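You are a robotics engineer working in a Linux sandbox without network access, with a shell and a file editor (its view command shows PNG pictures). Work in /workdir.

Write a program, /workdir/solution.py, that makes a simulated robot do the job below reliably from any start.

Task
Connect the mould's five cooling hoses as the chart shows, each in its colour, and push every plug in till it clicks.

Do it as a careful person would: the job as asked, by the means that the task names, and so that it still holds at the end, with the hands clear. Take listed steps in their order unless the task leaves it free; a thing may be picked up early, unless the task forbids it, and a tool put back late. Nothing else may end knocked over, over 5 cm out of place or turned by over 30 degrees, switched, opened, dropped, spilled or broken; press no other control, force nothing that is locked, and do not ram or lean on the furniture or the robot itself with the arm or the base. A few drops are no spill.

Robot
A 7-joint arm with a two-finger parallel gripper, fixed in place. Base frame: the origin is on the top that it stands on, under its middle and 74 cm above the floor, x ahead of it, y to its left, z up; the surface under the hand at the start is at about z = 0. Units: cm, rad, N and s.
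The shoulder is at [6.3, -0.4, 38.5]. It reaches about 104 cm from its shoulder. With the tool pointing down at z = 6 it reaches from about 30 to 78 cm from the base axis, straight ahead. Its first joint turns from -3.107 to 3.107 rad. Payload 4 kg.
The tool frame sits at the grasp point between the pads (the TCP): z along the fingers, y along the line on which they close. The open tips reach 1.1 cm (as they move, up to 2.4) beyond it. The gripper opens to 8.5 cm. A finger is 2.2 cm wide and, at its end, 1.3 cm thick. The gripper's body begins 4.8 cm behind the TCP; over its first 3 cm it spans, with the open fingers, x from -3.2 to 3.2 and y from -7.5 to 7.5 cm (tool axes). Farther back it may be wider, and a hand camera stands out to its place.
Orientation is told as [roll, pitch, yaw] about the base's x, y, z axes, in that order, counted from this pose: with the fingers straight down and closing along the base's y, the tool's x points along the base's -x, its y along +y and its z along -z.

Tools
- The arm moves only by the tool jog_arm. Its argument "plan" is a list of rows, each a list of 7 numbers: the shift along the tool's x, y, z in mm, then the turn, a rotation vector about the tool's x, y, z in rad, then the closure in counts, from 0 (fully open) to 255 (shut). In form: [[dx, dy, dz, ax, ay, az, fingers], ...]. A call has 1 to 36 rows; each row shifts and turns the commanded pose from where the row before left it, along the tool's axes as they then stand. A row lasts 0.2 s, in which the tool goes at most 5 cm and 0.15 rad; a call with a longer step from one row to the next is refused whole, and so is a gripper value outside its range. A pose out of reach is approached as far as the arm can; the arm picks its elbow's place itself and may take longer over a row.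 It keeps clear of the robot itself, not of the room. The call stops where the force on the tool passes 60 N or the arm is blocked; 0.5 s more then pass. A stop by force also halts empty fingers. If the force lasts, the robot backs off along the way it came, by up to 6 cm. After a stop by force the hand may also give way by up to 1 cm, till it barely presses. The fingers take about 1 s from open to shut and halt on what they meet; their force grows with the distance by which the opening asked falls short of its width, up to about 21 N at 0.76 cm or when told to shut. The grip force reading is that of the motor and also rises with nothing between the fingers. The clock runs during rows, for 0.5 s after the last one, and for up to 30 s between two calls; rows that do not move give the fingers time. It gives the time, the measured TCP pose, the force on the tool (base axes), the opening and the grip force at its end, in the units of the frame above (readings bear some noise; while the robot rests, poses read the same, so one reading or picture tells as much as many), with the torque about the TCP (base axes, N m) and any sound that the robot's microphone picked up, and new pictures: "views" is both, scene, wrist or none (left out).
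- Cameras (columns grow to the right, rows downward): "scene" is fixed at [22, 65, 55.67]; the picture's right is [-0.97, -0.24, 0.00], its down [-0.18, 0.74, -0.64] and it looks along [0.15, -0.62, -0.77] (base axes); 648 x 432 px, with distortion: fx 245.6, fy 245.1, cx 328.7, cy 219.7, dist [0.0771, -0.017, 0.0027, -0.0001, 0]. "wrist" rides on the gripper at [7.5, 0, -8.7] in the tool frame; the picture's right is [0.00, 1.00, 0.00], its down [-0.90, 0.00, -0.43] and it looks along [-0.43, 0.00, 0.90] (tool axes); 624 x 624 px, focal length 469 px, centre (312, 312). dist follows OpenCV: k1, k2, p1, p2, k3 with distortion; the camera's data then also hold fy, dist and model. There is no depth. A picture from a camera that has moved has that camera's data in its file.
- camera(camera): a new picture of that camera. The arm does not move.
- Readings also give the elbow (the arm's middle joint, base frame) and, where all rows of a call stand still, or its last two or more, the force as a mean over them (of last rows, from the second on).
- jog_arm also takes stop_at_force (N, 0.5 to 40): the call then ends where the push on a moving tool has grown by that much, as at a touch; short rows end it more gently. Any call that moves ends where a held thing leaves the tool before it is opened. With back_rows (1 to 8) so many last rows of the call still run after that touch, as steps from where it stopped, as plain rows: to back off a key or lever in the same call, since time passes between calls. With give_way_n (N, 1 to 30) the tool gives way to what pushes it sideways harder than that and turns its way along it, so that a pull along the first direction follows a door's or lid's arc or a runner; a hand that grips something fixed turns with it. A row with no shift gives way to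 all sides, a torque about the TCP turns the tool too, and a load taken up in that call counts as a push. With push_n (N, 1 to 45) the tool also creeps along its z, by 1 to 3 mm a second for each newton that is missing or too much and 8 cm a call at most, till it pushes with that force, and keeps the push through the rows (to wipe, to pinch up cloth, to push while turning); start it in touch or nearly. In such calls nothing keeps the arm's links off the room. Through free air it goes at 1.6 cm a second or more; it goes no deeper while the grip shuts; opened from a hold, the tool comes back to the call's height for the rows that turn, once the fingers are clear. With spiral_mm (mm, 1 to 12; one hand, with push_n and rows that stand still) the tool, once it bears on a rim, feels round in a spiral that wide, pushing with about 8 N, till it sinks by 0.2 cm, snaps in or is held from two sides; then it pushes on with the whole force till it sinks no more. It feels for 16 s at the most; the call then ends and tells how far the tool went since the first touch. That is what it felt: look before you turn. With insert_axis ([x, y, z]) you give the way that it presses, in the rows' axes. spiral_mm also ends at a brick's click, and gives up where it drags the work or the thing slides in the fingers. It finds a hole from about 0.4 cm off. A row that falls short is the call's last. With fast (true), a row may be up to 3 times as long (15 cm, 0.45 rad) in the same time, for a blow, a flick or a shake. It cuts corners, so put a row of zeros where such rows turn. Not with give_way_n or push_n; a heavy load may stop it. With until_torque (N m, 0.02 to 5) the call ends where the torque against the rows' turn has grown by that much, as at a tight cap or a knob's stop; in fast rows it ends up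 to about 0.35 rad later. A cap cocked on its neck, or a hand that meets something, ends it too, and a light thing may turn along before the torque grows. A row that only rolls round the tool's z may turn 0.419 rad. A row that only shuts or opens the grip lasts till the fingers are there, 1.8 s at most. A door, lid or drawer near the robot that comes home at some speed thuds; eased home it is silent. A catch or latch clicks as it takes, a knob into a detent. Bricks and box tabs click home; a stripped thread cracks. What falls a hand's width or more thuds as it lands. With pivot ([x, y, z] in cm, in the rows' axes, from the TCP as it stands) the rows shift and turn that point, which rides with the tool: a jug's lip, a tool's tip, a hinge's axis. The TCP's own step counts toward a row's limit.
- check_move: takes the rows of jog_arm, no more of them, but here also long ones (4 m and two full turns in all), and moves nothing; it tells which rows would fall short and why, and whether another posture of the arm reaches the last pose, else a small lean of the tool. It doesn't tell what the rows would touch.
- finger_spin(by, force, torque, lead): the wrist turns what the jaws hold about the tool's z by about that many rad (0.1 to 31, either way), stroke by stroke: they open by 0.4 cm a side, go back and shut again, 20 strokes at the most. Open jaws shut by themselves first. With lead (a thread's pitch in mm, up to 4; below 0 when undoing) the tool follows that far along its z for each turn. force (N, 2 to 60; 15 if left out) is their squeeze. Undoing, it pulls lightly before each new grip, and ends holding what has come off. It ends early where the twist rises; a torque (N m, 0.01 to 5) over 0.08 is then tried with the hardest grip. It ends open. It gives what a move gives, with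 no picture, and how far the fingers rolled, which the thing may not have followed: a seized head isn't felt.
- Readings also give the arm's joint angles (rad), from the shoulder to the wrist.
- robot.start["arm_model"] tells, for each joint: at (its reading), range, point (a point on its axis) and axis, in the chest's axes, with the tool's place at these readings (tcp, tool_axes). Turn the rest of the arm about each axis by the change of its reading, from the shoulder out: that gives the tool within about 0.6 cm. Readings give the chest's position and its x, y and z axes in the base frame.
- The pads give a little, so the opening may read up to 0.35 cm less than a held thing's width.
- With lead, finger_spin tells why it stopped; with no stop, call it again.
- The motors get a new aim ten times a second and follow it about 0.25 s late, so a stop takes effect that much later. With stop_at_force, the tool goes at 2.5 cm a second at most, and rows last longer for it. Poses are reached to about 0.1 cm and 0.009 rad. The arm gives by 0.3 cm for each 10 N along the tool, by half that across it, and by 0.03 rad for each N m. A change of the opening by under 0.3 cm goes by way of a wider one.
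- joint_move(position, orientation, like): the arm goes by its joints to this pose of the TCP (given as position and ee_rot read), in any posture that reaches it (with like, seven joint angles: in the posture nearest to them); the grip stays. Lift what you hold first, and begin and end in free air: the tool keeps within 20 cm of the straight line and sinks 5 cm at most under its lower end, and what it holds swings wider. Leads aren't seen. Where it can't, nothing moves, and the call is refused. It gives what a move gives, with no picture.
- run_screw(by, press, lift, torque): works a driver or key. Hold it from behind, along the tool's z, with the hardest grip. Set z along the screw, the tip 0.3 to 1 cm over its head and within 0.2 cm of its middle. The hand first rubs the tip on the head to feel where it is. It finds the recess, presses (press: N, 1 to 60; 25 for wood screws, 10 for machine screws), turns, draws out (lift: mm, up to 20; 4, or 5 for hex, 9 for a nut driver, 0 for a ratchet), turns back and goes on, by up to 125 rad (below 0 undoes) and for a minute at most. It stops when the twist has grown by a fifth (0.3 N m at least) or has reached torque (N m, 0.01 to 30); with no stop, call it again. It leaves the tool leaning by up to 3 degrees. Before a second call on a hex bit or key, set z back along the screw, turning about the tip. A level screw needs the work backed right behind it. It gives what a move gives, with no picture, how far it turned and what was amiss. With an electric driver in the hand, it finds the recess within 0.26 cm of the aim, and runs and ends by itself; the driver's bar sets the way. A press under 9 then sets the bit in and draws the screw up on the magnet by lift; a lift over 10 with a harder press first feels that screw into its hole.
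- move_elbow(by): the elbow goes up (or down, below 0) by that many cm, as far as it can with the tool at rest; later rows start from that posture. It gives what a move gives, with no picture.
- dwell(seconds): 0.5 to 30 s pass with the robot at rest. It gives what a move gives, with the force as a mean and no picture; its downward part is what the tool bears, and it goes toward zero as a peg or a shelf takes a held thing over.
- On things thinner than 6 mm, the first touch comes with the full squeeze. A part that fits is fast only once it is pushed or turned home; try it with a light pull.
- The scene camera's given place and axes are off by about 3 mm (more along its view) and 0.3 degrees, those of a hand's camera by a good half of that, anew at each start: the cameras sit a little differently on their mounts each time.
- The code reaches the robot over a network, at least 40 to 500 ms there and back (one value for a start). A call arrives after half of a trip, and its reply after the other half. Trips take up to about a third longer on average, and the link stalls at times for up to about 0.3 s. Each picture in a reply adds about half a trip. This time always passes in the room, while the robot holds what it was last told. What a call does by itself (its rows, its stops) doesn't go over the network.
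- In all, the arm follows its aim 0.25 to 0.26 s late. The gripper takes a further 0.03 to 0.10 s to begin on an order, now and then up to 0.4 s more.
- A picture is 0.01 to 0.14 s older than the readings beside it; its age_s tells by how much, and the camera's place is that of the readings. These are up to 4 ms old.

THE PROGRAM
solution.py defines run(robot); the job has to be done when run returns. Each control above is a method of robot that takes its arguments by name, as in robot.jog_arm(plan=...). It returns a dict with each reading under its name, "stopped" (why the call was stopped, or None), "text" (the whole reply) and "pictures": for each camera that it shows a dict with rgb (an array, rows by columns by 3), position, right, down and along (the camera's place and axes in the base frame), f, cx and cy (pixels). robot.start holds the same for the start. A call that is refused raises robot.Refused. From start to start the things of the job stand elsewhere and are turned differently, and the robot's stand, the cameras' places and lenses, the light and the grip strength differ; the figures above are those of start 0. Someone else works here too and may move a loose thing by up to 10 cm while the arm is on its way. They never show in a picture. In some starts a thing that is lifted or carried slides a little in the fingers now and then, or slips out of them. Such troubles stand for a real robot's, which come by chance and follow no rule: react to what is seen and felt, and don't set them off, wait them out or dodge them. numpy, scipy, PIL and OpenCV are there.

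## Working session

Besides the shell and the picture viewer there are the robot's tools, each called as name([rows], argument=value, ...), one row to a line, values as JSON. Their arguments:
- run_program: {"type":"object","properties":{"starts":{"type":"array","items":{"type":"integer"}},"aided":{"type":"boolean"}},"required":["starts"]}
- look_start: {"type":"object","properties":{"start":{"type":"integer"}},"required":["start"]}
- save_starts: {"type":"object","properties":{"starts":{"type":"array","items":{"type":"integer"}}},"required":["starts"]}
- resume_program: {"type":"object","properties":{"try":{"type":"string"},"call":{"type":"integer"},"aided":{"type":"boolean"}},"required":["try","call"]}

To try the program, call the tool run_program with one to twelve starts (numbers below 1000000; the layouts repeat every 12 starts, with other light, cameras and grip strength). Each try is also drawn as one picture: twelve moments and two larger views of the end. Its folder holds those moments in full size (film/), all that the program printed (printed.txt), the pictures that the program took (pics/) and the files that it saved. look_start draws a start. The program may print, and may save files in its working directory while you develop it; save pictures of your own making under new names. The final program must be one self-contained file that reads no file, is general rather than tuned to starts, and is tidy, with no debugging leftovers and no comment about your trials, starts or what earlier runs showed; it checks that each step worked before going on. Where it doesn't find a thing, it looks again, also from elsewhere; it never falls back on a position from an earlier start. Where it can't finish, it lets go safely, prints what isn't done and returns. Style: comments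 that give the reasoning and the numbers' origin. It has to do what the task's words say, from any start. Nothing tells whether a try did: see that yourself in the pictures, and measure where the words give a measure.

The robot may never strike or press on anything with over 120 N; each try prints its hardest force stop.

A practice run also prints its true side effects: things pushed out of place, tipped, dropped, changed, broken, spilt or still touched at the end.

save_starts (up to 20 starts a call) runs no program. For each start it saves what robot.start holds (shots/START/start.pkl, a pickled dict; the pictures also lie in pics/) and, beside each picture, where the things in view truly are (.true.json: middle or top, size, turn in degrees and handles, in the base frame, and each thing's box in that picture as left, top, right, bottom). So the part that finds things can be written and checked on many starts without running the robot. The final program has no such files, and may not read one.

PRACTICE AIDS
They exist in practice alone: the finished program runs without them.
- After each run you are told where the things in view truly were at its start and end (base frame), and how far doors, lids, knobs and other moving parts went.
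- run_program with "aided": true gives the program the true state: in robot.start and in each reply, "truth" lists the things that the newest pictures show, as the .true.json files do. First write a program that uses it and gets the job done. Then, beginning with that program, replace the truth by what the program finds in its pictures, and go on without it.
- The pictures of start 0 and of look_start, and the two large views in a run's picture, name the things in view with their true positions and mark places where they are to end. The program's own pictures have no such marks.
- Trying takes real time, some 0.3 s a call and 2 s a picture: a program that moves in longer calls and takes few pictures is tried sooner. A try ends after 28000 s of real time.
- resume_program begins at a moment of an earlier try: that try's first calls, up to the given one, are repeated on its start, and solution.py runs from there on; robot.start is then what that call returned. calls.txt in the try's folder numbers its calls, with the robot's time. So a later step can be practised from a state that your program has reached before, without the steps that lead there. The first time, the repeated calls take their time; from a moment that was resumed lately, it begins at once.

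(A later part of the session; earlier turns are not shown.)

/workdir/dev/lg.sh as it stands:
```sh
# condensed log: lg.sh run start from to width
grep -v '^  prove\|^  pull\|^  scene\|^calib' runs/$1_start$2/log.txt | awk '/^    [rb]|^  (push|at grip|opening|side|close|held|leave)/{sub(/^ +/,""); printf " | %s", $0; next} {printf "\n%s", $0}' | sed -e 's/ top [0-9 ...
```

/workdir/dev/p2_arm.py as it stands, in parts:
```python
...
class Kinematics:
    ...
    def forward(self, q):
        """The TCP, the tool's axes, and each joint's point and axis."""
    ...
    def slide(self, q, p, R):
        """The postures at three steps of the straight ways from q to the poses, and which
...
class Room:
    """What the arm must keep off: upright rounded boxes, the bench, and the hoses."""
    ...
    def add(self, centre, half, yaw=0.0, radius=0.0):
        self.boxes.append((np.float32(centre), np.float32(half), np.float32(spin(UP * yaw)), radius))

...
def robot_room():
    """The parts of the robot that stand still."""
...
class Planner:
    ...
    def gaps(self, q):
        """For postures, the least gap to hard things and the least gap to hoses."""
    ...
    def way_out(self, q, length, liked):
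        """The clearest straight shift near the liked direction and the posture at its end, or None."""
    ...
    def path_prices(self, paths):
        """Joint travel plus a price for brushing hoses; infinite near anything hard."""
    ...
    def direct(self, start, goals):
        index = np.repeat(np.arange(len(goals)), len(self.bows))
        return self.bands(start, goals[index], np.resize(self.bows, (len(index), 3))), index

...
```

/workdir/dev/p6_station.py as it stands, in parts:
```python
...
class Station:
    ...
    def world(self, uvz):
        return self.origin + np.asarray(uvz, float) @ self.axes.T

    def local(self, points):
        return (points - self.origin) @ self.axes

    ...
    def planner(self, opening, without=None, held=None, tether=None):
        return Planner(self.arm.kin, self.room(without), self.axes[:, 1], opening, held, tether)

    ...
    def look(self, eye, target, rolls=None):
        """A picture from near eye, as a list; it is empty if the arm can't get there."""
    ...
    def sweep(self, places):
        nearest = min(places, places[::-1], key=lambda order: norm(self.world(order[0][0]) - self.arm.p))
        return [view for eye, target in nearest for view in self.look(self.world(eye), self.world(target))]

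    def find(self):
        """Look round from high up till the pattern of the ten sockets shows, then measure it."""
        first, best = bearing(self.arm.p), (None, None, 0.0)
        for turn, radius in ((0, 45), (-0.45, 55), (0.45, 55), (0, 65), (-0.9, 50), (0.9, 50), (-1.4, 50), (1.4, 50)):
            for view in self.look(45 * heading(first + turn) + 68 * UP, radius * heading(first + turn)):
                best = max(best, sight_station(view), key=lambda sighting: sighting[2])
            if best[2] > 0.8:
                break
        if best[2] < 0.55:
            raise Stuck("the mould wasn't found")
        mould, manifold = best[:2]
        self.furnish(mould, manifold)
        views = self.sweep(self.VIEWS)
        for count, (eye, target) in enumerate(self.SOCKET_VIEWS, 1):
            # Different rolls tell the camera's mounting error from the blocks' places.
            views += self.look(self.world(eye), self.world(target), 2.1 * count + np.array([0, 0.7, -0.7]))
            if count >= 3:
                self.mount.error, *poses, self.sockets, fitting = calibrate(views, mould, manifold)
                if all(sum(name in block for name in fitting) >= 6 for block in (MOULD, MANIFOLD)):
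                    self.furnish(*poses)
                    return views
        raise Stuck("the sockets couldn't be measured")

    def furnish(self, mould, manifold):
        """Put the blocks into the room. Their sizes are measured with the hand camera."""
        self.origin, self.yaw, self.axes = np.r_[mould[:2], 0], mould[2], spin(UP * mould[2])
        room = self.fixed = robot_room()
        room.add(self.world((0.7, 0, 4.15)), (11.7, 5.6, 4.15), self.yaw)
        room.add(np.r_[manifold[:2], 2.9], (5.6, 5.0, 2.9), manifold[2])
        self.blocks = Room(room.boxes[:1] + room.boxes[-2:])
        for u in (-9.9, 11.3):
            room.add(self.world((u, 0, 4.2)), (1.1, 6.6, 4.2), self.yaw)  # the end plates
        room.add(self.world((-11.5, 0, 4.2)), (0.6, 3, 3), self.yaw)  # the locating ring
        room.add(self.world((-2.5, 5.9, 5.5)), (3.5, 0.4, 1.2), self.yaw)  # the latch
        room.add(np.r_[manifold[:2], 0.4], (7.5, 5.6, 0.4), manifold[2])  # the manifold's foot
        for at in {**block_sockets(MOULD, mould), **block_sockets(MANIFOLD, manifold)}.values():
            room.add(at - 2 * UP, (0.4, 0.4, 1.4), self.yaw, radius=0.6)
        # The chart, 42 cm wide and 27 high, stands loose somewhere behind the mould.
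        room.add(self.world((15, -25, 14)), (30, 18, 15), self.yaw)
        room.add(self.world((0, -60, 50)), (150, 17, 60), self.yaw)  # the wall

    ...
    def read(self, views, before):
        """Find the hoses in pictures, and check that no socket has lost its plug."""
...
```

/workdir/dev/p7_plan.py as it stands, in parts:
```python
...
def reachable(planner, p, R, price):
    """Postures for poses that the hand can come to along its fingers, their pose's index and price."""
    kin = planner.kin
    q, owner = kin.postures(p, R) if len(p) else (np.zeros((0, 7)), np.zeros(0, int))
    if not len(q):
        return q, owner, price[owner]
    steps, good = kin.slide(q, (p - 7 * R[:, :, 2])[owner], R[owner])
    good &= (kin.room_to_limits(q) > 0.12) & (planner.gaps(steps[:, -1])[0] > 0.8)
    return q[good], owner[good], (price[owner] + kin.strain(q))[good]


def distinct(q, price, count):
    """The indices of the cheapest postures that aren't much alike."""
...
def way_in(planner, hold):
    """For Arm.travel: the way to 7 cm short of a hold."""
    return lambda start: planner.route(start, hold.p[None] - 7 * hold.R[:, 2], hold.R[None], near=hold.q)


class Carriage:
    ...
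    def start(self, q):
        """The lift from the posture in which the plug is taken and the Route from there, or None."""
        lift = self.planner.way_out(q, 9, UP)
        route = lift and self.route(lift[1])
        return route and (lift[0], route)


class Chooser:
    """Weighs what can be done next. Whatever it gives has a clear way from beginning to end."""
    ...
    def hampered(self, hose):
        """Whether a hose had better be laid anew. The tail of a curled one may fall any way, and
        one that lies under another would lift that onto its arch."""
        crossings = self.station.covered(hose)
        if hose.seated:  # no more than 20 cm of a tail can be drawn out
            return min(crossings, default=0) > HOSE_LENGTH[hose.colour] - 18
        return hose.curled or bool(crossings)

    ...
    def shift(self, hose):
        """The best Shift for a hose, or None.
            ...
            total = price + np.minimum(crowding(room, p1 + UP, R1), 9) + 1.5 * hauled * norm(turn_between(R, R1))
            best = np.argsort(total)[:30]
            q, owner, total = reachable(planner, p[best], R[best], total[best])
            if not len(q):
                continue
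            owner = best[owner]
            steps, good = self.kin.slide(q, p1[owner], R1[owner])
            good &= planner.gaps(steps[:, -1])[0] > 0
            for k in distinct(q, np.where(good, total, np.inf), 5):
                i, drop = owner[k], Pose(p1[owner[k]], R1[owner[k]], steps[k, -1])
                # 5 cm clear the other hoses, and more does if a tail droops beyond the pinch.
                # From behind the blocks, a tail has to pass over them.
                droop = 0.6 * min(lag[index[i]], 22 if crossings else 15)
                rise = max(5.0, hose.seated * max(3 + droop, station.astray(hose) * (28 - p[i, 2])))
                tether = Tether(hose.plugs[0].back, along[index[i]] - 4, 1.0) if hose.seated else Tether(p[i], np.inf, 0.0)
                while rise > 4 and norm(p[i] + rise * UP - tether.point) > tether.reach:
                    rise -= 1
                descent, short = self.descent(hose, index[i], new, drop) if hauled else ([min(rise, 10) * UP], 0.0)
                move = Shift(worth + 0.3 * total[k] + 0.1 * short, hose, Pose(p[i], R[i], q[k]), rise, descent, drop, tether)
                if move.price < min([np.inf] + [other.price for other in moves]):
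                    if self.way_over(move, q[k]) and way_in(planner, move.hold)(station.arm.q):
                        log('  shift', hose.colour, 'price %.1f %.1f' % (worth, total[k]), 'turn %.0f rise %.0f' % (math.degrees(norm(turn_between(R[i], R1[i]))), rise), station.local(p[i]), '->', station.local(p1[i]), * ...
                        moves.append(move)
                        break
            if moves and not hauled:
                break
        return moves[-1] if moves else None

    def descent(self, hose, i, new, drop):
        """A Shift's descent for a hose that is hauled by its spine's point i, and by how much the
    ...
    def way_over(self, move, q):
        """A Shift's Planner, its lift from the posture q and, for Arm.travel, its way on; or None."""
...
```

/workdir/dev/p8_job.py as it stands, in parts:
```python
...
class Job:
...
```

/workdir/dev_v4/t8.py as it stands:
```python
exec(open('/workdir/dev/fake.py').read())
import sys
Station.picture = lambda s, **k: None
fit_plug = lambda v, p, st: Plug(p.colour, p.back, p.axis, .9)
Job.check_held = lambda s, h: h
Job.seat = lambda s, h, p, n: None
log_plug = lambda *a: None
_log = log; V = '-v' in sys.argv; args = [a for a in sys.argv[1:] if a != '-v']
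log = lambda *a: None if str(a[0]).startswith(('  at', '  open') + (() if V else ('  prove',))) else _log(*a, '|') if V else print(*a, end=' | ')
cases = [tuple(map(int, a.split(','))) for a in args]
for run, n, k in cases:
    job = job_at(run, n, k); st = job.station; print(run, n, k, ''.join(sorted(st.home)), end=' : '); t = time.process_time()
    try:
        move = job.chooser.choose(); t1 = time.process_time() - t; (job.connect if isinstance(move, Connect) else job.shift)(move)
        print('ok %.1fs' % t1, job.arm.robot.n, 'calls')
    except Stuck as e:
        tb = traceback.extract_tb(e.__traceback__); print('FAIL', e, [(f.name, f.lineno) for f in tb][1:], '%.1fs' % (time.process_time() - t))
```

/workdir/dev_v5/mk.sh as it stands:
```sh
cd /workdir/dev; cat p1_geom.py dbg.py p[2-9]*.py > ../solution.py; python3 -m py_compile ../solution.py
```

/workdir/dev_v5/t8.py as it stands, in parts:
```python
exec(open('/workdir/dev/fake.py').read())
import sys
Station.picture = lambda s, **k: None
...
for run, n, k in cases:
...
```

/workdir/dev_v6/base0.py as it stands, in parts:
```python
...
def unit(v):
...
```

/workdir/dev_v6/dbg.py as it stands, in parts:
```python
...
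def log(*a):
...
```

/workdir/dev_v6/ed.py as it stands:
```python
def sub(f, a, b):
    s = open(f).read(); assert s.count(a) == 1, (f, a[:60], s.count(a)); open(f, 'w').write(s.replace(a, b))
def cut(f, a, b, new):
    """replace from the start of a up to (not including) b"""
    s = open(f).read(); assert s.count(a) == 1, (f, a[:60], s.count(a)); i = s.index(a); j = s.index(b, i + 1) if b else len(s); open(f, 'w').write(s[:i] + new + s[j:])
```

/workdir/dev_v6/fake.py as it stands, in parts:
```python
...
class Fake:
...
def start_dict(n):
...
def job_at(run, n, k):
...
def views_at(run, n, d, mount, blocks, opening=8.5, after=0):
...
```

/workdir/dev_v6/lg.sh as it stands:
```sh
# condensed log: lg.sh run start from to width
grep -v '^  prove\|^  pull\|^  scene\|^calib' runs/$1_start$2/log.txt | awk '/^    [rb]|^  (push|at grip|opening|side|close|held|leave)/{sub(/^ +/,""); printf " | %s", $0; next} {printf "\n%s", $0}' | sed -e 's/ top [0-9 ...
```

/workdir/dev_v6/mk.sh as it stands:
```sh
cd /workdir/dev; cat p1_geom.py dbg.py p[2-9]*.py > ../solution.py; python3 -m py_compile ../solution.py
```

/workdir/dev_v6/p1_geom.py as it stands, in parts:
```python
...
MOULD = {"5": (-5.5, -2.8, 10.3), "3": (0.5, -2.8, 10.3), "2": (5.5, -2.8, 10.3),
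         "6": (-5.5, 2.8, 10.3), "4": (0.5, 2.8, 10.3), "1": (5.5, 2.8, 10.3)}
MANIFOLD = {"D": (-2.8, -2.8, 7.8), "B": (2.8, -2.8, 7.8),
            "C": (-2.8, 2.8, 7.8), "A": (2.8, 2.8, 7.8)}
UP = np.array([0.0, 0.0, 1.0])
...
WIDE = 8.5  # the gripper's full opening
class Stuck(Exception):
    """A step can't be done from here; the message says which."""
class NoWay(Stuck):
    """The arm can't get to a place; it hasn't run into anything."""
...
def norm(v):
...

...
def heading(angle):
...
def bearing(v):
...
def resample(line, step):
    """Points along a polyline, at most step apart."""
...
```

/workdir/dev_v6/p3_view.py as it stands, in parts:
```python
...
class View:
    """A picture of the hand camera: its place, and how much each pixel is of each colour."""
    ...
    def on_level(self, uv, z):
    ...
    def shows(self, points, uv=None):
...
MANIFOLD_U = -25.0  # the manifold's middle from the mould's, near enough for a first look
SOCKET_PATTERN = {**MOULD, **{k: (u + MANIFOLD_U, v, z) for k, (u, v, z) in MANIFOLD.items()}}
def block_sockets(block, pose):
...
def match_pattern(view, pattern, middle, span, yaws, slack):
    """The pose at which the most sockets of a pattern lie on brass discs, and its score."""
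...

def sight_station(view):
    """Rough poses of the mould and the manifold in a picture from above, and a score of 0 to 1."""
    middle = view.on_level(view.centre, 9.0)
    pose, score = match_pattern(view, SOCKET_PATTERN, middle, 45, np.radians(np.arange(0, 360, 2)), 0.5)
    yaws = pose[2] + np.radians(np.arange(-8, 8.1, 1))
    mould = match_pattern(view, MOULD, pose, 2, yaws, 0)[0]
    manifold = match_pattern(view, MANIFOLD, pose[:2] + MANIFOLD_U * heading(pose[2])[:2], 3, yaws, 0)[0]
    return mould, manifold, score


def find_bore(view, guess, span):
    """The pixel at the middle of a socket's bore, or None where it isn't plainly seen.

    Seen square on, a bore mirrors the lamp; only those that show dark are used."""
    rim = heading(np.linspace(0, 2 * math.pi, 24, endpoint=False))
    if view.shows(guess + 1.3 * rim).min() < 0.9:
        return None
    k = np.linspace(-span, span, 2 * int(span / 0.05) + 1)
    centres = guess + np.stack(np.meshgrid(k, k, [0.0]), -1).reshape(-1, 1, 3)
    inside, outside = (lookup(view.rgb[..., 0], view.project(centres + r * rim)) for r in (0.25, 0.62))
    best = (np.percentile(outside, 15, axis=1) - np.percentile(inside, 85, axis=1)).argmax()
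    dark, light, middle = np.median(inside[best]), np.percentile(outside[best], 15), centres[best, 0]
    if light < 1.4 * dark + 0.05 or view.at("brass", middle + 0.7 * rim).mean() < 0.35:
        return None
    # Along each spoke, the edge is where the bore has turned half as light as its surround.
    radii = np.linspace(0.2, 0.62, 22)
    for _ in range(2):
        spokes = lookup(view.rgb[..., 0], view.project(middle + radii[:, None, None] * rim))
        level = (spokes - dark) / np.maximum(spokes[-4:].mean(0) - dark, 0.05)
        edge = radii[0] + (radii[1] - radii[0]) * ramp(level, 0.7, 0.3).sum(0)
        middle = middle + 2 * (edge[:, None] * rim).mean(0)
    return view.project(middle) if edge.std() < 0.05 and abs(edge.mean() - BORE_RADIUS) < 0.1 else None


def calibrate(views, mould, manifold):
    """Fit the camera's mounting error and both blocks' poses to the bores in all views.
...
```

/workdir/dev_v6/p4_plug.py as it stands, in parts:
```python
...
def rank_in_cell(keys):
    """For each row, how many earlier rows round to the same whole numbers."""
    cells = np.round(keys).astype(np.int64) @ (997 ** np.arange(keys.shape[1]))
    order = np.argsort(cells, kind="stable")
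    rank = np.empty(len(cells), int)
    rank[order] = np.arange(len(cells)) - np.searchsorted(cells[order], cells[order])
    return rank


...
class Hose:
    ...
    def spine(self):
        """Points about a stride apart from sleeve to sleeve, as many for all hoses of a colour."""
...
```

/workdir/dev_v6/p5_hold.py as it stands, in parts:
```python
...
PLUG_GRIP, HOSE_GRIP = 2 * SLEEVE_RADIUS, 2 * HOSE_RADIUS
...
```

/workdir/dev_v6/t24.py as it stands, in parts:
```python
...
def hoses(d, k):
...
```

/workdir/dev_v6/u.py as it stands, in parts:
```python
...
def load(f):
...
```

```bash
cd /workdir; cat > /tmp/e.py <<'EOF'
from ed import *
cut('p3_view.py', '''def sight_station(view):''', '''def find_bore(''', '''def sight_station(view):
    """The mould's pose, to about 2 cm, from the pattern of all ten sockets, and a score of 0 to 1."""
    middle = view.on_level(view.centre, 9.0)
    return match_pattern(view, SOCKET_PATTERN, middle, 45, np.radians(np.arange(0, 360, 2)), 0.5)


def sight_block(views, block, pose):
    """A block's pose to about 0.5 cm. From aside, the sockets' flanks would pass for their mouths,
    so it is taken from the picture that looks down on them most squarely."""
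    mouths = np.array(list(block_sockets(block, pose).values()))
    view = max(views, key=lambda view: (view.shows(mouths) * unit(view.eye - mouths)[:, 2]).sum())
    return match_pattern(view, block, pose, 3, pose[2] + np.radians(np.arange(-8, 8.1, 1)), 0)[0]


''')
cut('p6_station.py', '''    def find(self):''', '''    def furnish(''', '''    def lookouts(self):
        """The first picture, then others all round. The eye stays high above where the hand began."""
        yield View(self.arm.robot.start["pictures"]["wrist"], self.mount, WIDE)
        first = bearing(np.array(self.arm.robot.start["position"]))
        for turn, radius in ((0, 45), (-0.5, 55), (0.5, 55), (0, 70), (-1, 50), (1, 50), (-1.4, 45), (1.4, 45), (0, 30)):
            # The wall's place isn't known yet, so the arm mustn't go round behind its foot.
            self.fixed, self.blocks = robot_room(), Room()
            self.fixed.add(-60 * heading(first), (30, 150, 150), first)
            with contextlib.suppress(Stuck):
                yield from self.look(45 * heading(first + 0.5 * turn) + 66 * UP, radius * heading(first + turn))

    def find(self):
        """Look round till the pattern of the sockets shows and can be measured; give the pictures."""
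        for view in self.lookouts():
            pose, score = sight_station(view)
            log('sighting %.2f' % score, np.array(pose))
            if score > 0.61:  # the mould's six sockets alone would fit either way round
                with contextlib.suppress(Stuck):
                    return self.measure(pose)
        raise Stuck("the mould wasn't found")

    def measure(self, mould):
        manifold = (*(mould[:2] + MANIFOLD_U * heading(mould[2])[:2]), mould[2])
        self.furnish(mould, manifold)
        views = self.sweep(self.VIEWS)
        if not views:
            raise NoWay("the arm can't get to where it sees the sockets")
        mould, manifold = sight_block(views, MOULD, mould), sight_block(views, MANIFOLD, manifold)
        for count, (eye, target) in enumerate(self.SOCKET_VIEWS, 1):
            # Different rolls tell the camera's mounting error from the blocks' places.
            views += self.look(self.world(eye), self.world(target), 2.1 * count + np.array([0, 0.7, -0.7]))
            if count >= 3:
                error, *poses, sockets, fitting = calibrate(views, mould, manifold)
                if all(sum(name in block for name in fitting) >= 6 for block in (MOULD, MANIFOLD)):
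                    self.mount.error, self.sockets = error, sockets
                    self.furnish(*poses)
                    return views
        raise Stuck("the sockets couldn't be measured")

''')
EOF
(cd dev; PYTHONPATH=. python3 /tmp/e.py); cat > /tmp/t.py <<'EOF'
exec(open('/workdir/dev/fake.py').read())
rng = np.random.default_rng(0)
for run in (35, 31, 29):
  for d in sorted(glob.glob('/workdir/runs/%03d_start*' % run)):
    n = int(d.split('start')[1])
    if not os.path.exists(d + '/survey01.pkl'): continue
    A = pickle.load(open(d + '/survey01.pkl', 'rb')); o, ax, yaw = A['frame']; S = A['sockets']
    job = Job(Fake(start_dict(n), start_dict(n)['joint angles'])); s = ''
    A['eyes'] = A['eyes'][:4]
    views = views_at(run, n, A, job.station.mount, A['blocks'])
    for k in range(2):
        mould = (*(o[:2] + 2 * heading(rng.uniform(0, 7))[:2]), yaw + rng.uniform(-.05, .05)); manifold = (*(mould[:2] + MANIFOLD_U * heading(mould[2])[:2]), mould[2])
        for b, p in ((MOULD, mould), (MANIFOLD, manifold)):
            g = block_sockets(b, sight_block(views, b, p)); s += ' %.2f' % max(norm(g[x] - S[x]) for x in b)
    print(n, s, end=' |', flush=True)
EOF
OMP_NUM_THREADS=1 python3 /tmp/t.py
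```

```text
48  0.35 0.40 0.35 0.26 |49  0.24 0.46 0.27 0.35 |50  0.21 0.32 0.21 0.30 |51  0.28 0.24 0.35 0.33 |53  0.32 0.34 0.42 0.49 |54  0.27 0.16 0.06 0.10 |55  0.20 0.47 0.30 0.36 |56  0.28 0.42 0.32 0.45 |57  0.23 0.43 0.23 0.43 |58  0.09 0.13 0.08 0.29 |59  0.06 0.13 0.31 0.18 |36  0.17 0.25 0.06 0.28 |37  0.20 0.10 0.25 0.17 |38  0.26 0.18 0.19 0.21 |39  0.32 0.14 0.33 0.33 |40  0.20 0.28 0.18 0.38 |41  0.26 0.26 0.27 0.25 |42  0.52 0.23 0.45 0.28 |43  0.18 0.30 0.19 0.16 |44  0.31 0.26 0.15 0.29 |45  0.20 0.20 0.14 0.26 |46  0.13 0.20 0.67 0.31 |47  0.47 0.34 0.37 0.56 |24  0.22 0.14 0.24 0.30 |25  0.10 0.24 0.23 0.30 |26  0.38 0.29 0.33 0.27 |27  0.22 0.23 0.31 0.21 |28  0.21 0.32 0.28 0.23 |29  0.18 0.24 0.37 0.18 |30  0.27 0.31 0.15 0.21 |31  0.15 0.20 0.24 0.22 |32  0.33 0.23 0.33 0.19 |33  0.38 0.44 0.23 0.36 |34  0.22 0.17 0.17 0.22 |35  0.23 0.40 0.19 0.29 |
```

```bash
cd /workdir; sh dev/mk.sh; sh dev/lg.sh 035 55 1 60 260 | grep -v '^CONNECT' | sed -n 5,32p; OMP_NUM_THREADS=1 python3 dev/t25.py shift 35.55
```

```text
survey 4 4 views t 312 | red 0.17 D [11 14 1] 0.88 | red 0.21 [-45 14 1] 0.85 [8 8 1] 0.88 | blue 0.30 3 B | blue 0.22 [9 15 1] 0.85 [-37 20 1] 0.85 | black 0.37 [-28 9 1] 0.69 [2 9 1] 0.31
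 shift red price 0.8 4.0 turn 13 rise 12 [-9.07 4.78 13.07] -> [-12.54 8.38 10.78]
SHIFT red | at grip [-0.07 0. -0.06] None | opening 0.64 | leave [-10.55 10.34 17.16] [-19.39 12.8 37.27] False
survey 5 4 views t 374 | red 0.22 [-44 14 1] 0.89 [11 12 1] 0.86 | red 0.22 D [6 12 1] 0.73 | blue 0.28 3 B | blue 0.30 [10 15 1] 0.89 [-36 19 1] 0.86 | black 0.26 [3 9 1] 0.76 [-28 9 1] 0.67
 shift red price 0.4 2.0 turn 18 rise 10 [-5.47 14.55 4.31] -> [-11.77 20.5 4.31]
SHIFT red | at grip [0.05 0.02 0.01] None | opening 0.61 | leave [-11.05 20.52 11.17] [-8.69 29.18 31.16] False
survey 6 4 views t 436 | red 0.20 D [0 23 1] 0.91 | red 0.23 [-44 14 1] 0.73 [11 12 1] 0.87 | blue 0.31 B 3 | blue 0.26 [-36 19 1] 0.83 [10 15 1] 0.89 | black 0.23 [-28 9 1] 0.67 [3 9 1] 0.79
survey 7 4 views t 528 | red 0.39 D 5 | red 0.24 [-44 14 1] 0.68 [11 12 1] 0.89 | blue 0.32 3 B | blue 0.23 [10 15 1] 0.87 [-36 19 1] 0.83 | black 0.23 [3 9 1] 0.77 [-28 9 1] 0.71
survey 8 4 views t 616 | red 0.34 D 5 | red 0.21 C [11 13 1] 0.91 | blue 0.27 3 B | blue 0.22 [-35 19 1] 0.87 [11 15 1] 0.86 | black 0.25 [3 9 1] 0.78 [-28 9 1] 0.69
 shift red price 0.6 4.3 turn 8 rise 16 [-14.1 14.47 7.41] -> [-12.26 10.58 11.42]
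SHIFT red | at grip [-0.01 0.03 0. ] None | opening 0.64 | leave [-13.29 15.22 16.46] [-4.62 12.96 36.56] False
survey 9 4 views t 679 | red 0.38 D 5 | red 0.22 C [12 15 1] 0.90 | blue 0.32 B 3 | blue 0.19 [-34 19 1] 0.82 [11 17 1] 0.86 | black 0.31 [3 9 1] 0.74 [-28 9 1] 0.52
 shift red price 2.5 3.6 turn 13 rise 16 [-9.69 11.45 6.42] -> [-9.84 14.07 8.91]
SHIFT red | at grip [-0.09 -0.05 -0.07] None | opening 0.68 | leave [-10.79 18.65 14.1 ] [-4.38 12.47 34.14] False
survey 10 4 views t 745 | red 0.40 D 5 | red 0.19 C [12 15 1] 0.90 | blue 0.34 3 B | blue 0.19 [-35 19 1] 0.83 [11 17 1] 0.83 | black 0.27 [3 9 1] 0.76 [-28 9 1] 0.67
 shift red price 2.5 3.6 turn 13 rise 16 [-9.78 14.02 7.24] -> [-9.2 13.51 9.12]
SHIFT red | at grip [-0.01 -0.01 0.02] None | opening 0.62 | leave [-6.53 14.73 15.6 ] [-22.7 19.05 29.85] False
survey 11 4 views t 814 | red 0.36 D 5 | red 0.22 C [11 18 1] 0.92 | blue 0.28 B 3 | blue 0.16 [-36 19 1] 0.88 [11 16 1] 0.89 | black 0.25 [-28 9 1] 0.67 [3 9 1] 0.78
 shift red price 0.7 2.6 turn 2 rise 12 [-4.4 16.13 3.9 ] -> [-3.13 14.54 5.21]
SHIFT red | at grip [-0.01 0. -0. ] None | opening 0.69 | leave [-5.96 17.26 11.02] [0.43 23.61 30.97] False
survey 12 4 views t 872 | red 0.38 D 5 | red 0.17 C [11 20 1] 0.85 | blue 0.34 B 3 | blue 0.16 [-36 20 1] 0.84 [11 22 1] 0.84 | black 0.27 [3 9 1] 0.79 [-28 9 1] 0.63
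 shift red price 1.4 1.1 turn 6 rise 6 [5.69 17.49 2.71] -> [6.97 14.13 3.03]
SHIFT red | at grip [-0.07 0.07 0.05] None | opening 0.67 | leave [4.72 13.3 9.59] [7.02 22.03 29.77] False
survey 13 4 views t 932 | red 0.39 D 5 | red 0.17 C [13 16 1] 0.89 | blue 0.35 B 3 | blue 0.15 [-36 20 1] 0.85 [11 22 1] 0.86 | black 0.29 [3 9 1] 0.45 [-28 9 1] 0.68
survey 14 4 views t 1029 | red 0.37 5 D | red 0.21 C 2 | blue 0.29 B 3 | blue 0.15 [-36 20 1] 0.85 [11 22 1] 0.87 | black 0.21 [-28 9 1] 0.73 [3 9 1] 0.78
survey 15 4 views t 1114 | red 0.46 5 D | red 0.28 C 2 | blue 0.35 B 3 | blue 0.17 A [9 20 1] 0.84 | black 0.27 [-28 9 1] 0.64 [3 9 1] 0.73
survey 16 4 views t 1198 | red 0.48 5 D | red 0.28 2 C | blue 0.35 B 3 | blue 0.24 A 6 | black 0.22 [-28 9 1] 0.67 [3 9 1] 0.78
 shift black price 0.4 0.8 turn 10 rise 5 [-16.01 8.58 2.51] -> [-14.13 17.62 2.97]
16
```

View /workdir/v/a.png

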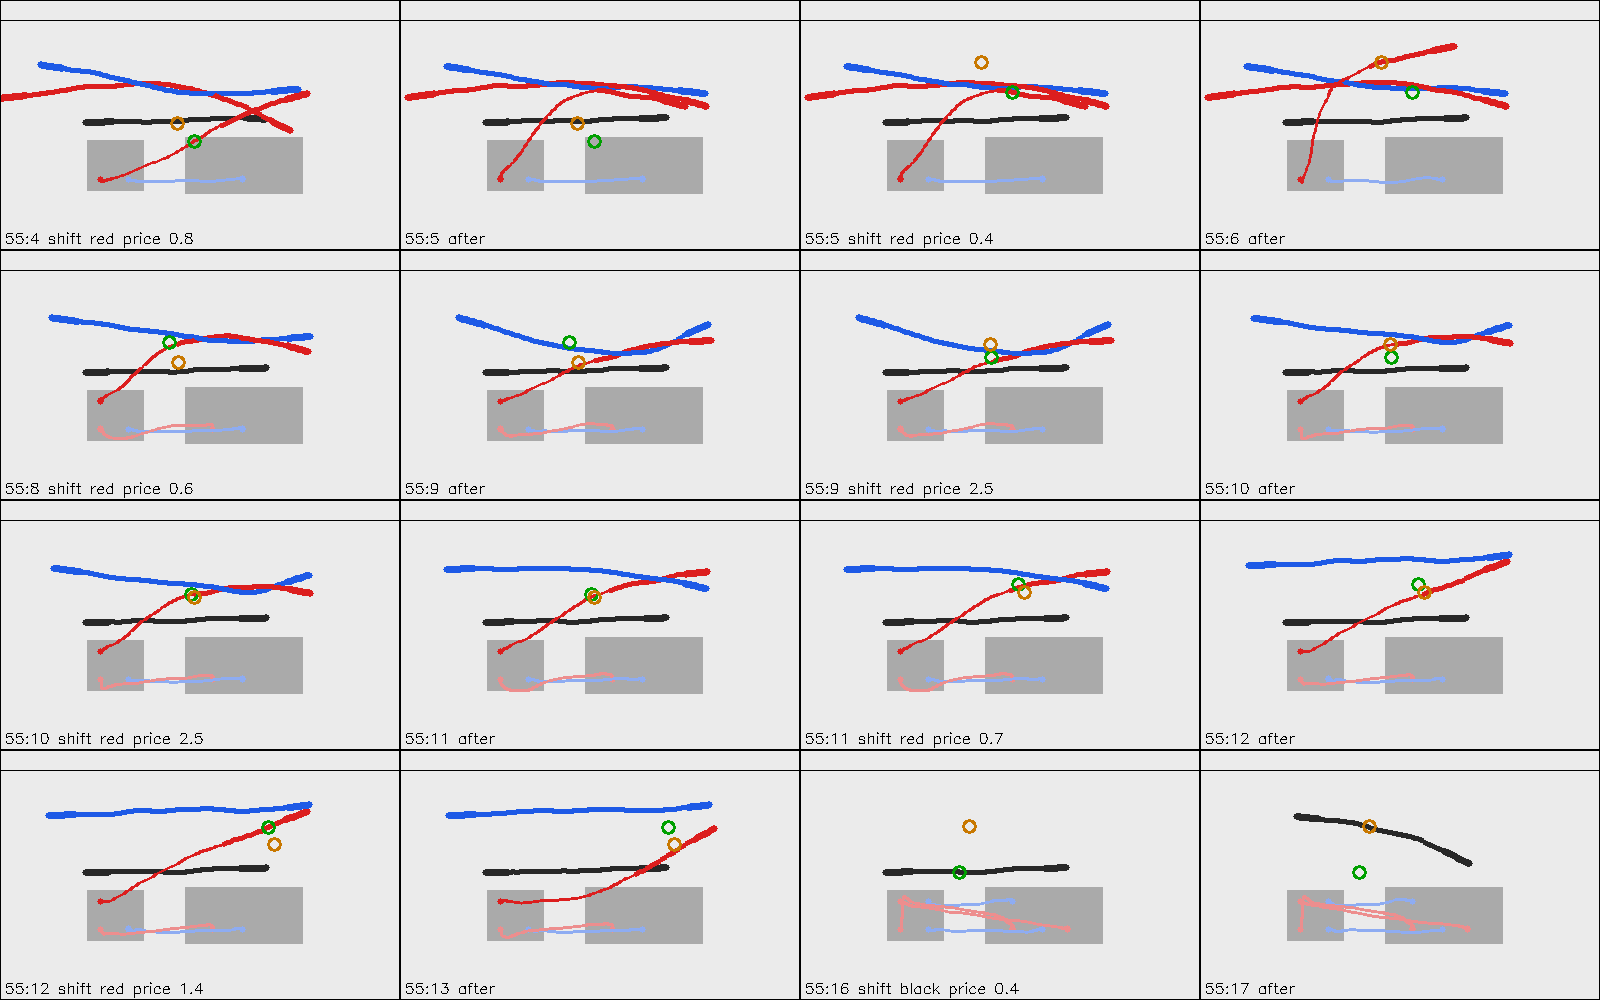

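```bash
cd /workdir; cat > /tmp/t.py <<'EOF'
exec(open('/workdir/dev/fake.py').read())
for k in (3, 7, 8, 9, 10):
    job = job_at(35, 55, k); st = job.station
    for h in st.hoses:
        if h.seated < 2:
            line = resample(h.spine(), 0.3); s = ''
            for o in st.hoses:
                if o is not h and o.seated < 2:
                    pts = resample(o.spine(), .3); a, i = cKDTree(line[:, :2]).query(pts[:, :2]); m = a < 0.4
                    if m.any(): s += f' {o.colour}@{0.3*i[m].min():.0f}-{0.3*i[m].max():.0f} dz {(pts[m,2]-line[i[m],2]).min():.2f}..{(pts[m,2]-line[i[m],2]).max():.2f};'
            print(k, h.colour, h.seated, job.chooser.hampered(h), s)
EOF
OMP_NUM_THREADS=1 python3 /tmp/t.py; OMP_NUM_THREADS=1 python3 dev/t8.py -v 35,55,7 | cut -c1-200; grep -A12 '^survey 7 ' runs/035_start55/log.txt | cut -c1-200
```

```text
3 red 0 True  red@13-15 dz 0.81..1.04;
3 red 0 True  red@44-45 dz -1.04..-0.81; blue@25-40 dz -0.44..-0.17;
3 blue 0 True  red@16-32 dz 0.16..0.44;
3 black 0 False 
7 red 0 True  blue@23-42 dz -0.06..0.90;
7 blue 0 True  red@12-31 dz -0.90..0.09;
7 black 0 False 
8 red 1 True  blue@35-49 dz -1.00..1.38; black@14-15 dz -15.60..-15.20;
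8 blue 0 False  red@27-40 dz -1.38..1.00;
8 black 0 False  red@22-23 dz 15.20..15.60;
9 red 1 True  blue@39-51 dz -0.73..1.12; black@22-22 dz -13.18..-12.53;
9 blue 0 False  red@30-42 dz -1.12..0.73;
9 black 0 False  red@16-17 dz 12.30..13.40;
10 red 1 True  blue@39-50 dz -1.06..0.48; black@16-17 dz -16.42..-16.10;
10 blue 0 False  red@31-42 dz -0.48..1.08;
10 black 0 False  red@21-22 dz 16.10..16.42;
35 55 7 35BD :   prove red 0 C least 10.3 risk 2.7 total 10.3 |
CONNECT red 0 C price 10.3 risk 2.7 lean 45 |
  side 105 fall 16 |
  leave [-40.95  13.53  20.36] [-24.69   9.19  34.54] False |
ok 4.0s 15 calls
survey 7 4 views t 528 cpu 57
    red 0.39 D 5 top 32
    red 0.24 [-44  14   1] 0.68 [11 12  1] 0.89 top 1
    blue 0.32 3 B top 26
    blue 0.23 [10 15  1] 0.87 [-36  19   1] 0.83 top 1
    black 0.23 [3 9 1] 0.77 [-28   9   1] 0.71 top 1
  prove red 0 C least 10.3 risk 2.7 total 10.3
CONNECT red 0 C price 10.3 risk 2.7 lean 45
  close score 0.93 moved [ 0.01  0.03 -0.01] [-0.01 -0.01  0.01] 
  at grip [-0.02  0.    0.04] None
  opening 1.49
  side 105 fall 16
  held score 0.83 moved [0.01 0.02 0.02] [ 0.01  0.   -0.01] 
```

```bash
cd /workdir; cat > /tmp/t.py <<'EOF'
exec(open('/workdir/dev/fake.py').read())
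import sys
src = open('/workdir/dev/p7_plan.py').read()
src = src.replace("            if not len(q):\n                continue\n", "            print('  laying %.1f turn %.0f' % (worth, math.degrees(turn)), station.local(new.spine()[len(spine)//2]), 'pinches', len(p), 'idx', sorted(set(index[best])), 'reach', len(q))\n            if not len(q):\n                continue\n")
src = src.replace("            for k in distinct(q, np.where(good, total, np.inf), 5):", "            print('    good', good.sum())\n            for k in distinct(q, np.where(good, total, np.inf), 5):")
src = src.replace("                if move.price < min(", "                print('     try', index[i], 'desc', descent[0] @ station.axes, 'short', short, bool(self.way_over(move, q[k])), bool(way_in(planner, move.hold)(station.arm.q)))\n                if move.price < min(")
exec(src)
for a in sys.argv[1:]:
    run, n, k, j = map(int, a.split(','))
    job = job_at(run, n, k); st = job.station
    h = st.hoses[j]; print(h.colour, st.local(h.line[[0, -1]]), h.line[[0,-1]])
    print(job.chooser.shift(h) is not None)
EOF
cp /tmp/t.py dev/t27.py; OMP_NUM_THREADS=1 python3 /tmp/t.py 35,55,7,1 2>&1 | sed 's/np.int64//g' | cut -c1-220
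```

```text
red [[-41.1   14.2    0.73]
 [  8.05  13.23   0.96]] [[ 2.61 31.24  0.73]
 [38.07 65.29  0.96]]
  laying 0.1 turn -2 [-18.   20.    0.8] pinches 139 idx [(0), (1), (2), (3), (4), (5)] reach 81
    good 75
     try 4 desc [41.  0. 49.] short 0.0 False True
     try 4 desc [41.  0. 49.] short 0.0 False True
     try 0 desc [47.  0. 55.] short 0.0 False True
     try 4 desc [41.  0. 49.] short 0.0 False True
     try 5 desc [39.5  0.  47.5] short 0.0 False True
  laying 0.2 turn -2 [-18.   23.    0.8] pinches 139 idx [(0), (1), (2), (3), (4), (5)] reach 82
    good 74
     try 4 desc [41.  0. 49.] short 0.0 False True
     try 4 desc [41.  0. 49.] short 0.0 False True
     try 0 desc [47.  0. 55.] short 0.0 False True
     try 4 desc [41.  0. 49.] short 0.0 False True
     try 4 desc [41.  0. 49.] short 0.0 False True
  laying 0.6 turn -2 [-4.  14.   0.8] pinches 139 idx [(0), (1), (2), (3), (4), (5)] reach 82
    good 80
     try 4 desc [41.  0. 49.] short 0.0 False True
     try 4 desc [41.  0. 49.] short 0.0 False True
     try 0 desc [47.  0. 55.] short 0.0 False True
     try 4 desc [41.  0. 49.] short 0.0 False True
     try 4 desc [41.  0. 49.] short 0.0 False True
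  laying 0.6 turn -2 [-4.  23.   0.8] pinches 139 idx [(0), (1), (2), (3), (4), (5)] reach 82
    good 80
     try 4 desc [41.  0. 49.] short 0.0 False True
     try 4 desc [41.  0. 49.] short 0.0 False True
     try 0 desc [47.  0. 55.] short 0.0 False True
     try 4 desc [41.  0. 49.] short 0.0 False True
     try 4 desc [41.  0. 49.] short 0.0 False True
  laying 0.9 turn -2 [-11.   23.    0.8] pinches 139 idx [(0), (1), (2), (3), (4), (5)] reach 82
    good 80
     try 4 desc [41.  0. 49.] short 0.0 False True
     try 4 desc [41.  0. 49.] short 0.0 False True
     try 0 desc [47.  0. 55.] short 0.0 False True
     try 4 desc [41.  0. 49.] short 0.0 False True
     try 4 desc [41.  0. 49.] short 0.0 False True
  laying 1.3 turn -2 [-11.   14.    0.8] pinches 139 idx [(0), (1), (2), (3), (4), (5)] reach 82
    good 80
     try 4 desc [41.  0. 49.] short 0.0 False True
     try 4 desc [41.  0. 49.] short 0.0 False True
     try 0 desc [47.  0. 55.] short 0.0 False True
     try 4 desc [41.  0. 49.] short 0.0 False True
     try 4 desc [41.  0. 49.] short 0.0 False True
False
```

```bash
cd /workdir; cat > /tmp/t.py <<'EOF'
exec(open('/workdir/dev/fake.py').read())
job = job_at(35, 55, 7); st = job.station; kin = job.arm.kin
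seen = []
def way_over(self, move, q):
    planner, (p, R, near) = self.station.planner(HOSE_GRIP, move.hose, tether=move.tether), move.drop
    lift = planner.way_out(q, move.rise, UP)
    steps, good = kin.slide(near, p[None] + move.descent[0], R[None])
    if len(seen) < 6:
        print('q', q, 'near', near, 'lift', lift and lift[0], 'goal', steps[0, -1], good, planner.gaps(steps[0, -1]), kin.forward(steps[0,-1])[2][[3,5]].ravel())
        if lift:
            paths, idx = planner.direct(lift[1], steps[:, -1]); print(planner.gaps(paths)[0].min(1), planner.path_prices(paths))
    seen.append(1)
Chooser.way_over = way_over
job.chooser.shift(st.hoses[1])
EOF
OMP_NUM_THREADS=1 python3 /tmp/t.py 2>&1 | cut -c1-320
```

```text
q [ 1.03  1.13 -0.6   1.8   0.51  0.76  2.19] near [ 1.1   1.15 -0.62  1.76  0.42  0.74  2.06] lift [0. 0. 5.] goal [ 1.3   1.33 -0.26  0.1   0.89  2.92  3.52] [False] (np.float64(7.69410514831543), np.float64(3.0)) [17.61 39.18 48.6  24.65 69.48 53.2 ]
[ 1.27  0.55 -0.81 -2.7  -0.37  0.63 -2.02] [4.02  inf  inf  inf  inf  inf  inf]
q [ 1.03  1.13 -0.6   1.8  -2.63 -0.76 -0.95] near [ 1.1   1.15 -0.62  1.76 -2.72 -0.74 -1.08] lift [0. 0. 5.] goal [ 1.3   1.33 -0.26  0.1  -2.25 -2.91  0.37] [False] (np.float64(7.6402587890625), np.float64(3.0)) [17.5  39.19 48.69 24.47 69.49 53.36]
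[ 1.33  0.59 -0.76 -2.67 -0.31  0.69 -1.97] [3.98  inf  inf  inf  inf  inf  inf]
q [ 1.47  0.99  0.    1.97  2.72 -0.6  -0.17] near [ 1.57  0.99 -0.02  1.92  2.62 -0.61 -0.31] lift [2.04 0.   4.56] goal [ 1.14  1.29 -0.19  0.1   2.11 -2.92 -1.58] [False] (np.float64(9.926336288452148), np.float64(3.0)) [23.47 36.48 50.15 35.33 65.04 55.87]
[2.08 2.08 2.08 1.4  2.08 2.08 2.08] [2.41 2.43 2.79 4.21 2.34 2.36 2.67]
q [ 1.01  1.33 -0.6   1.45  0.28  1.19  2.46] near [ 1.04  1.35 -0.63  1.43  0.19  1.13  2.36] lift [0. 0. 5.] goal [ 1.58  1.59 -1.22  0.1   0.11  3.74  1.77] [False] (np.float64(2.6054067611694336), np.float64(3.0)) [ 6.59 42.1  38.5   3.13 73.34 37.58]
[2.61 2.61 2.61 2.61 2.61 2.61 2.61] [2.36 2.37 2.44 2.56 2.32 2.34 2.41]
q [ 1.65  1.31  0.6   1.43  2.35 -1.47  0.18] near [ 1.68  1.31  0.57  1.41  2.26 -1.49  0.05] lift [3.82 0.   3.22] goal [ 0.98  1.57 -0.04  0.1   1.31 -2.53 -2.23] [False] (np.float64(4.246315956115723), np.float64(3.0)) [29.85 34.69 38.38 46.6  61.11 35.15]
[1.16 1.94 1.94 1.94 1.94 1.94 1.94] [ inf 2.51 2.58 2.7  2.33 2.27 2.56]
q [ 1.03  1.13 -0.6   1.8   0.51  0.76  2.19] near [ 1.16  1.17 -0.63  1.68  0.41  0.77  2.04] lift [0. 0. 5.] goal [ 1.33  1.34 -0.24  0.1   0.89  2.94  3.51] [False] (np.float64(7.114574432373047), np.float64(3.0)) [16.38 39.65 48.08 22.49 70.21 52.26]
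[ 0.46 -0.2  -1.54 -3.27 -1.11 -0.11 -2.72] [inf inf inf inf inf inf inf]
```

```bash
cd /workdir; OMP_NUM_THREADS=1 python3 dev/t25.py 'haul' 35; cp v/a.png v/b.png; OMP_NUM_THREADS=1 python3 dev/t25.py 'shift (red|blue)(?!.*haul)' 35.49 35.51 35.53 35.54 35.58; grep -h '^  shift' runs/035_start*/log.txt | grep haul | cut -c1-200
```

```text
12
18
  shift red price 0.5 1.8 turn 6 rise 5 [11.17 11.06  2.47] -> [ 4.8  20.54  2.87] haul 29 [-36.5   0.   44.5] short 0
  shift red price 0.2 1.2 turn 3 rise 5 [-24.83  19.13   2.72] -> [-25.95  17.     3.01] haul 4 [41.  0. 33.] short 16
  shift red price 0.3 1.3 turn 3 rise 5 [-25.    19.13   2.53] -> [-26.14  20.     2.8 ] haul 4 [41.  0. 49.] short 0
  shift black price 0.5 6.2 turn 14 rise 5 [ 8.36 11.49  2.54] -> [10.38 17.48  2.82] haul 0 [-23.   0.  31.] short 0
  shift red price 0.1 1.3 turn 4 rise 5 [18.59 12.08  2.73] -> [19.45 14.    3.01] haul 2 [-44.   0.  52.] short 0
  shift blue price 0.5 1.6 turn 7 rise 5 [-18.9   11.73   2.49] -> [-21.55  17.     2.95] haul 4 [33.5  0.  29.5] short 12
  shift blue price 0.7 1.6 turn 7 rise 5 [-18.9   11.73   2.49] -> [-28.55  20.     2.95] haul 4 [33.5  0.  41.5] short 0
  shift red price 0.4 1.2 turn 4 rise 5 [ 4.79 12.98  2.48] -> [ 8.35 23.    2.95] haul 31 [-39.5  -0.   47.5] short 0
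  shift blue price 1.0 4.8 turn 151 rise 5 [-8.99 18.83  2.7 ] -> [-1.55 20.    3.01] haul 26 [-32.   0.  28.] short 12
  shift blue price 1.4 1.3 turn 24 rise 5 [-8.93 18.77  2.71] -> [-34.45  20.     3.01] haul 27 [33.5  -0.   48.66] short 0
```

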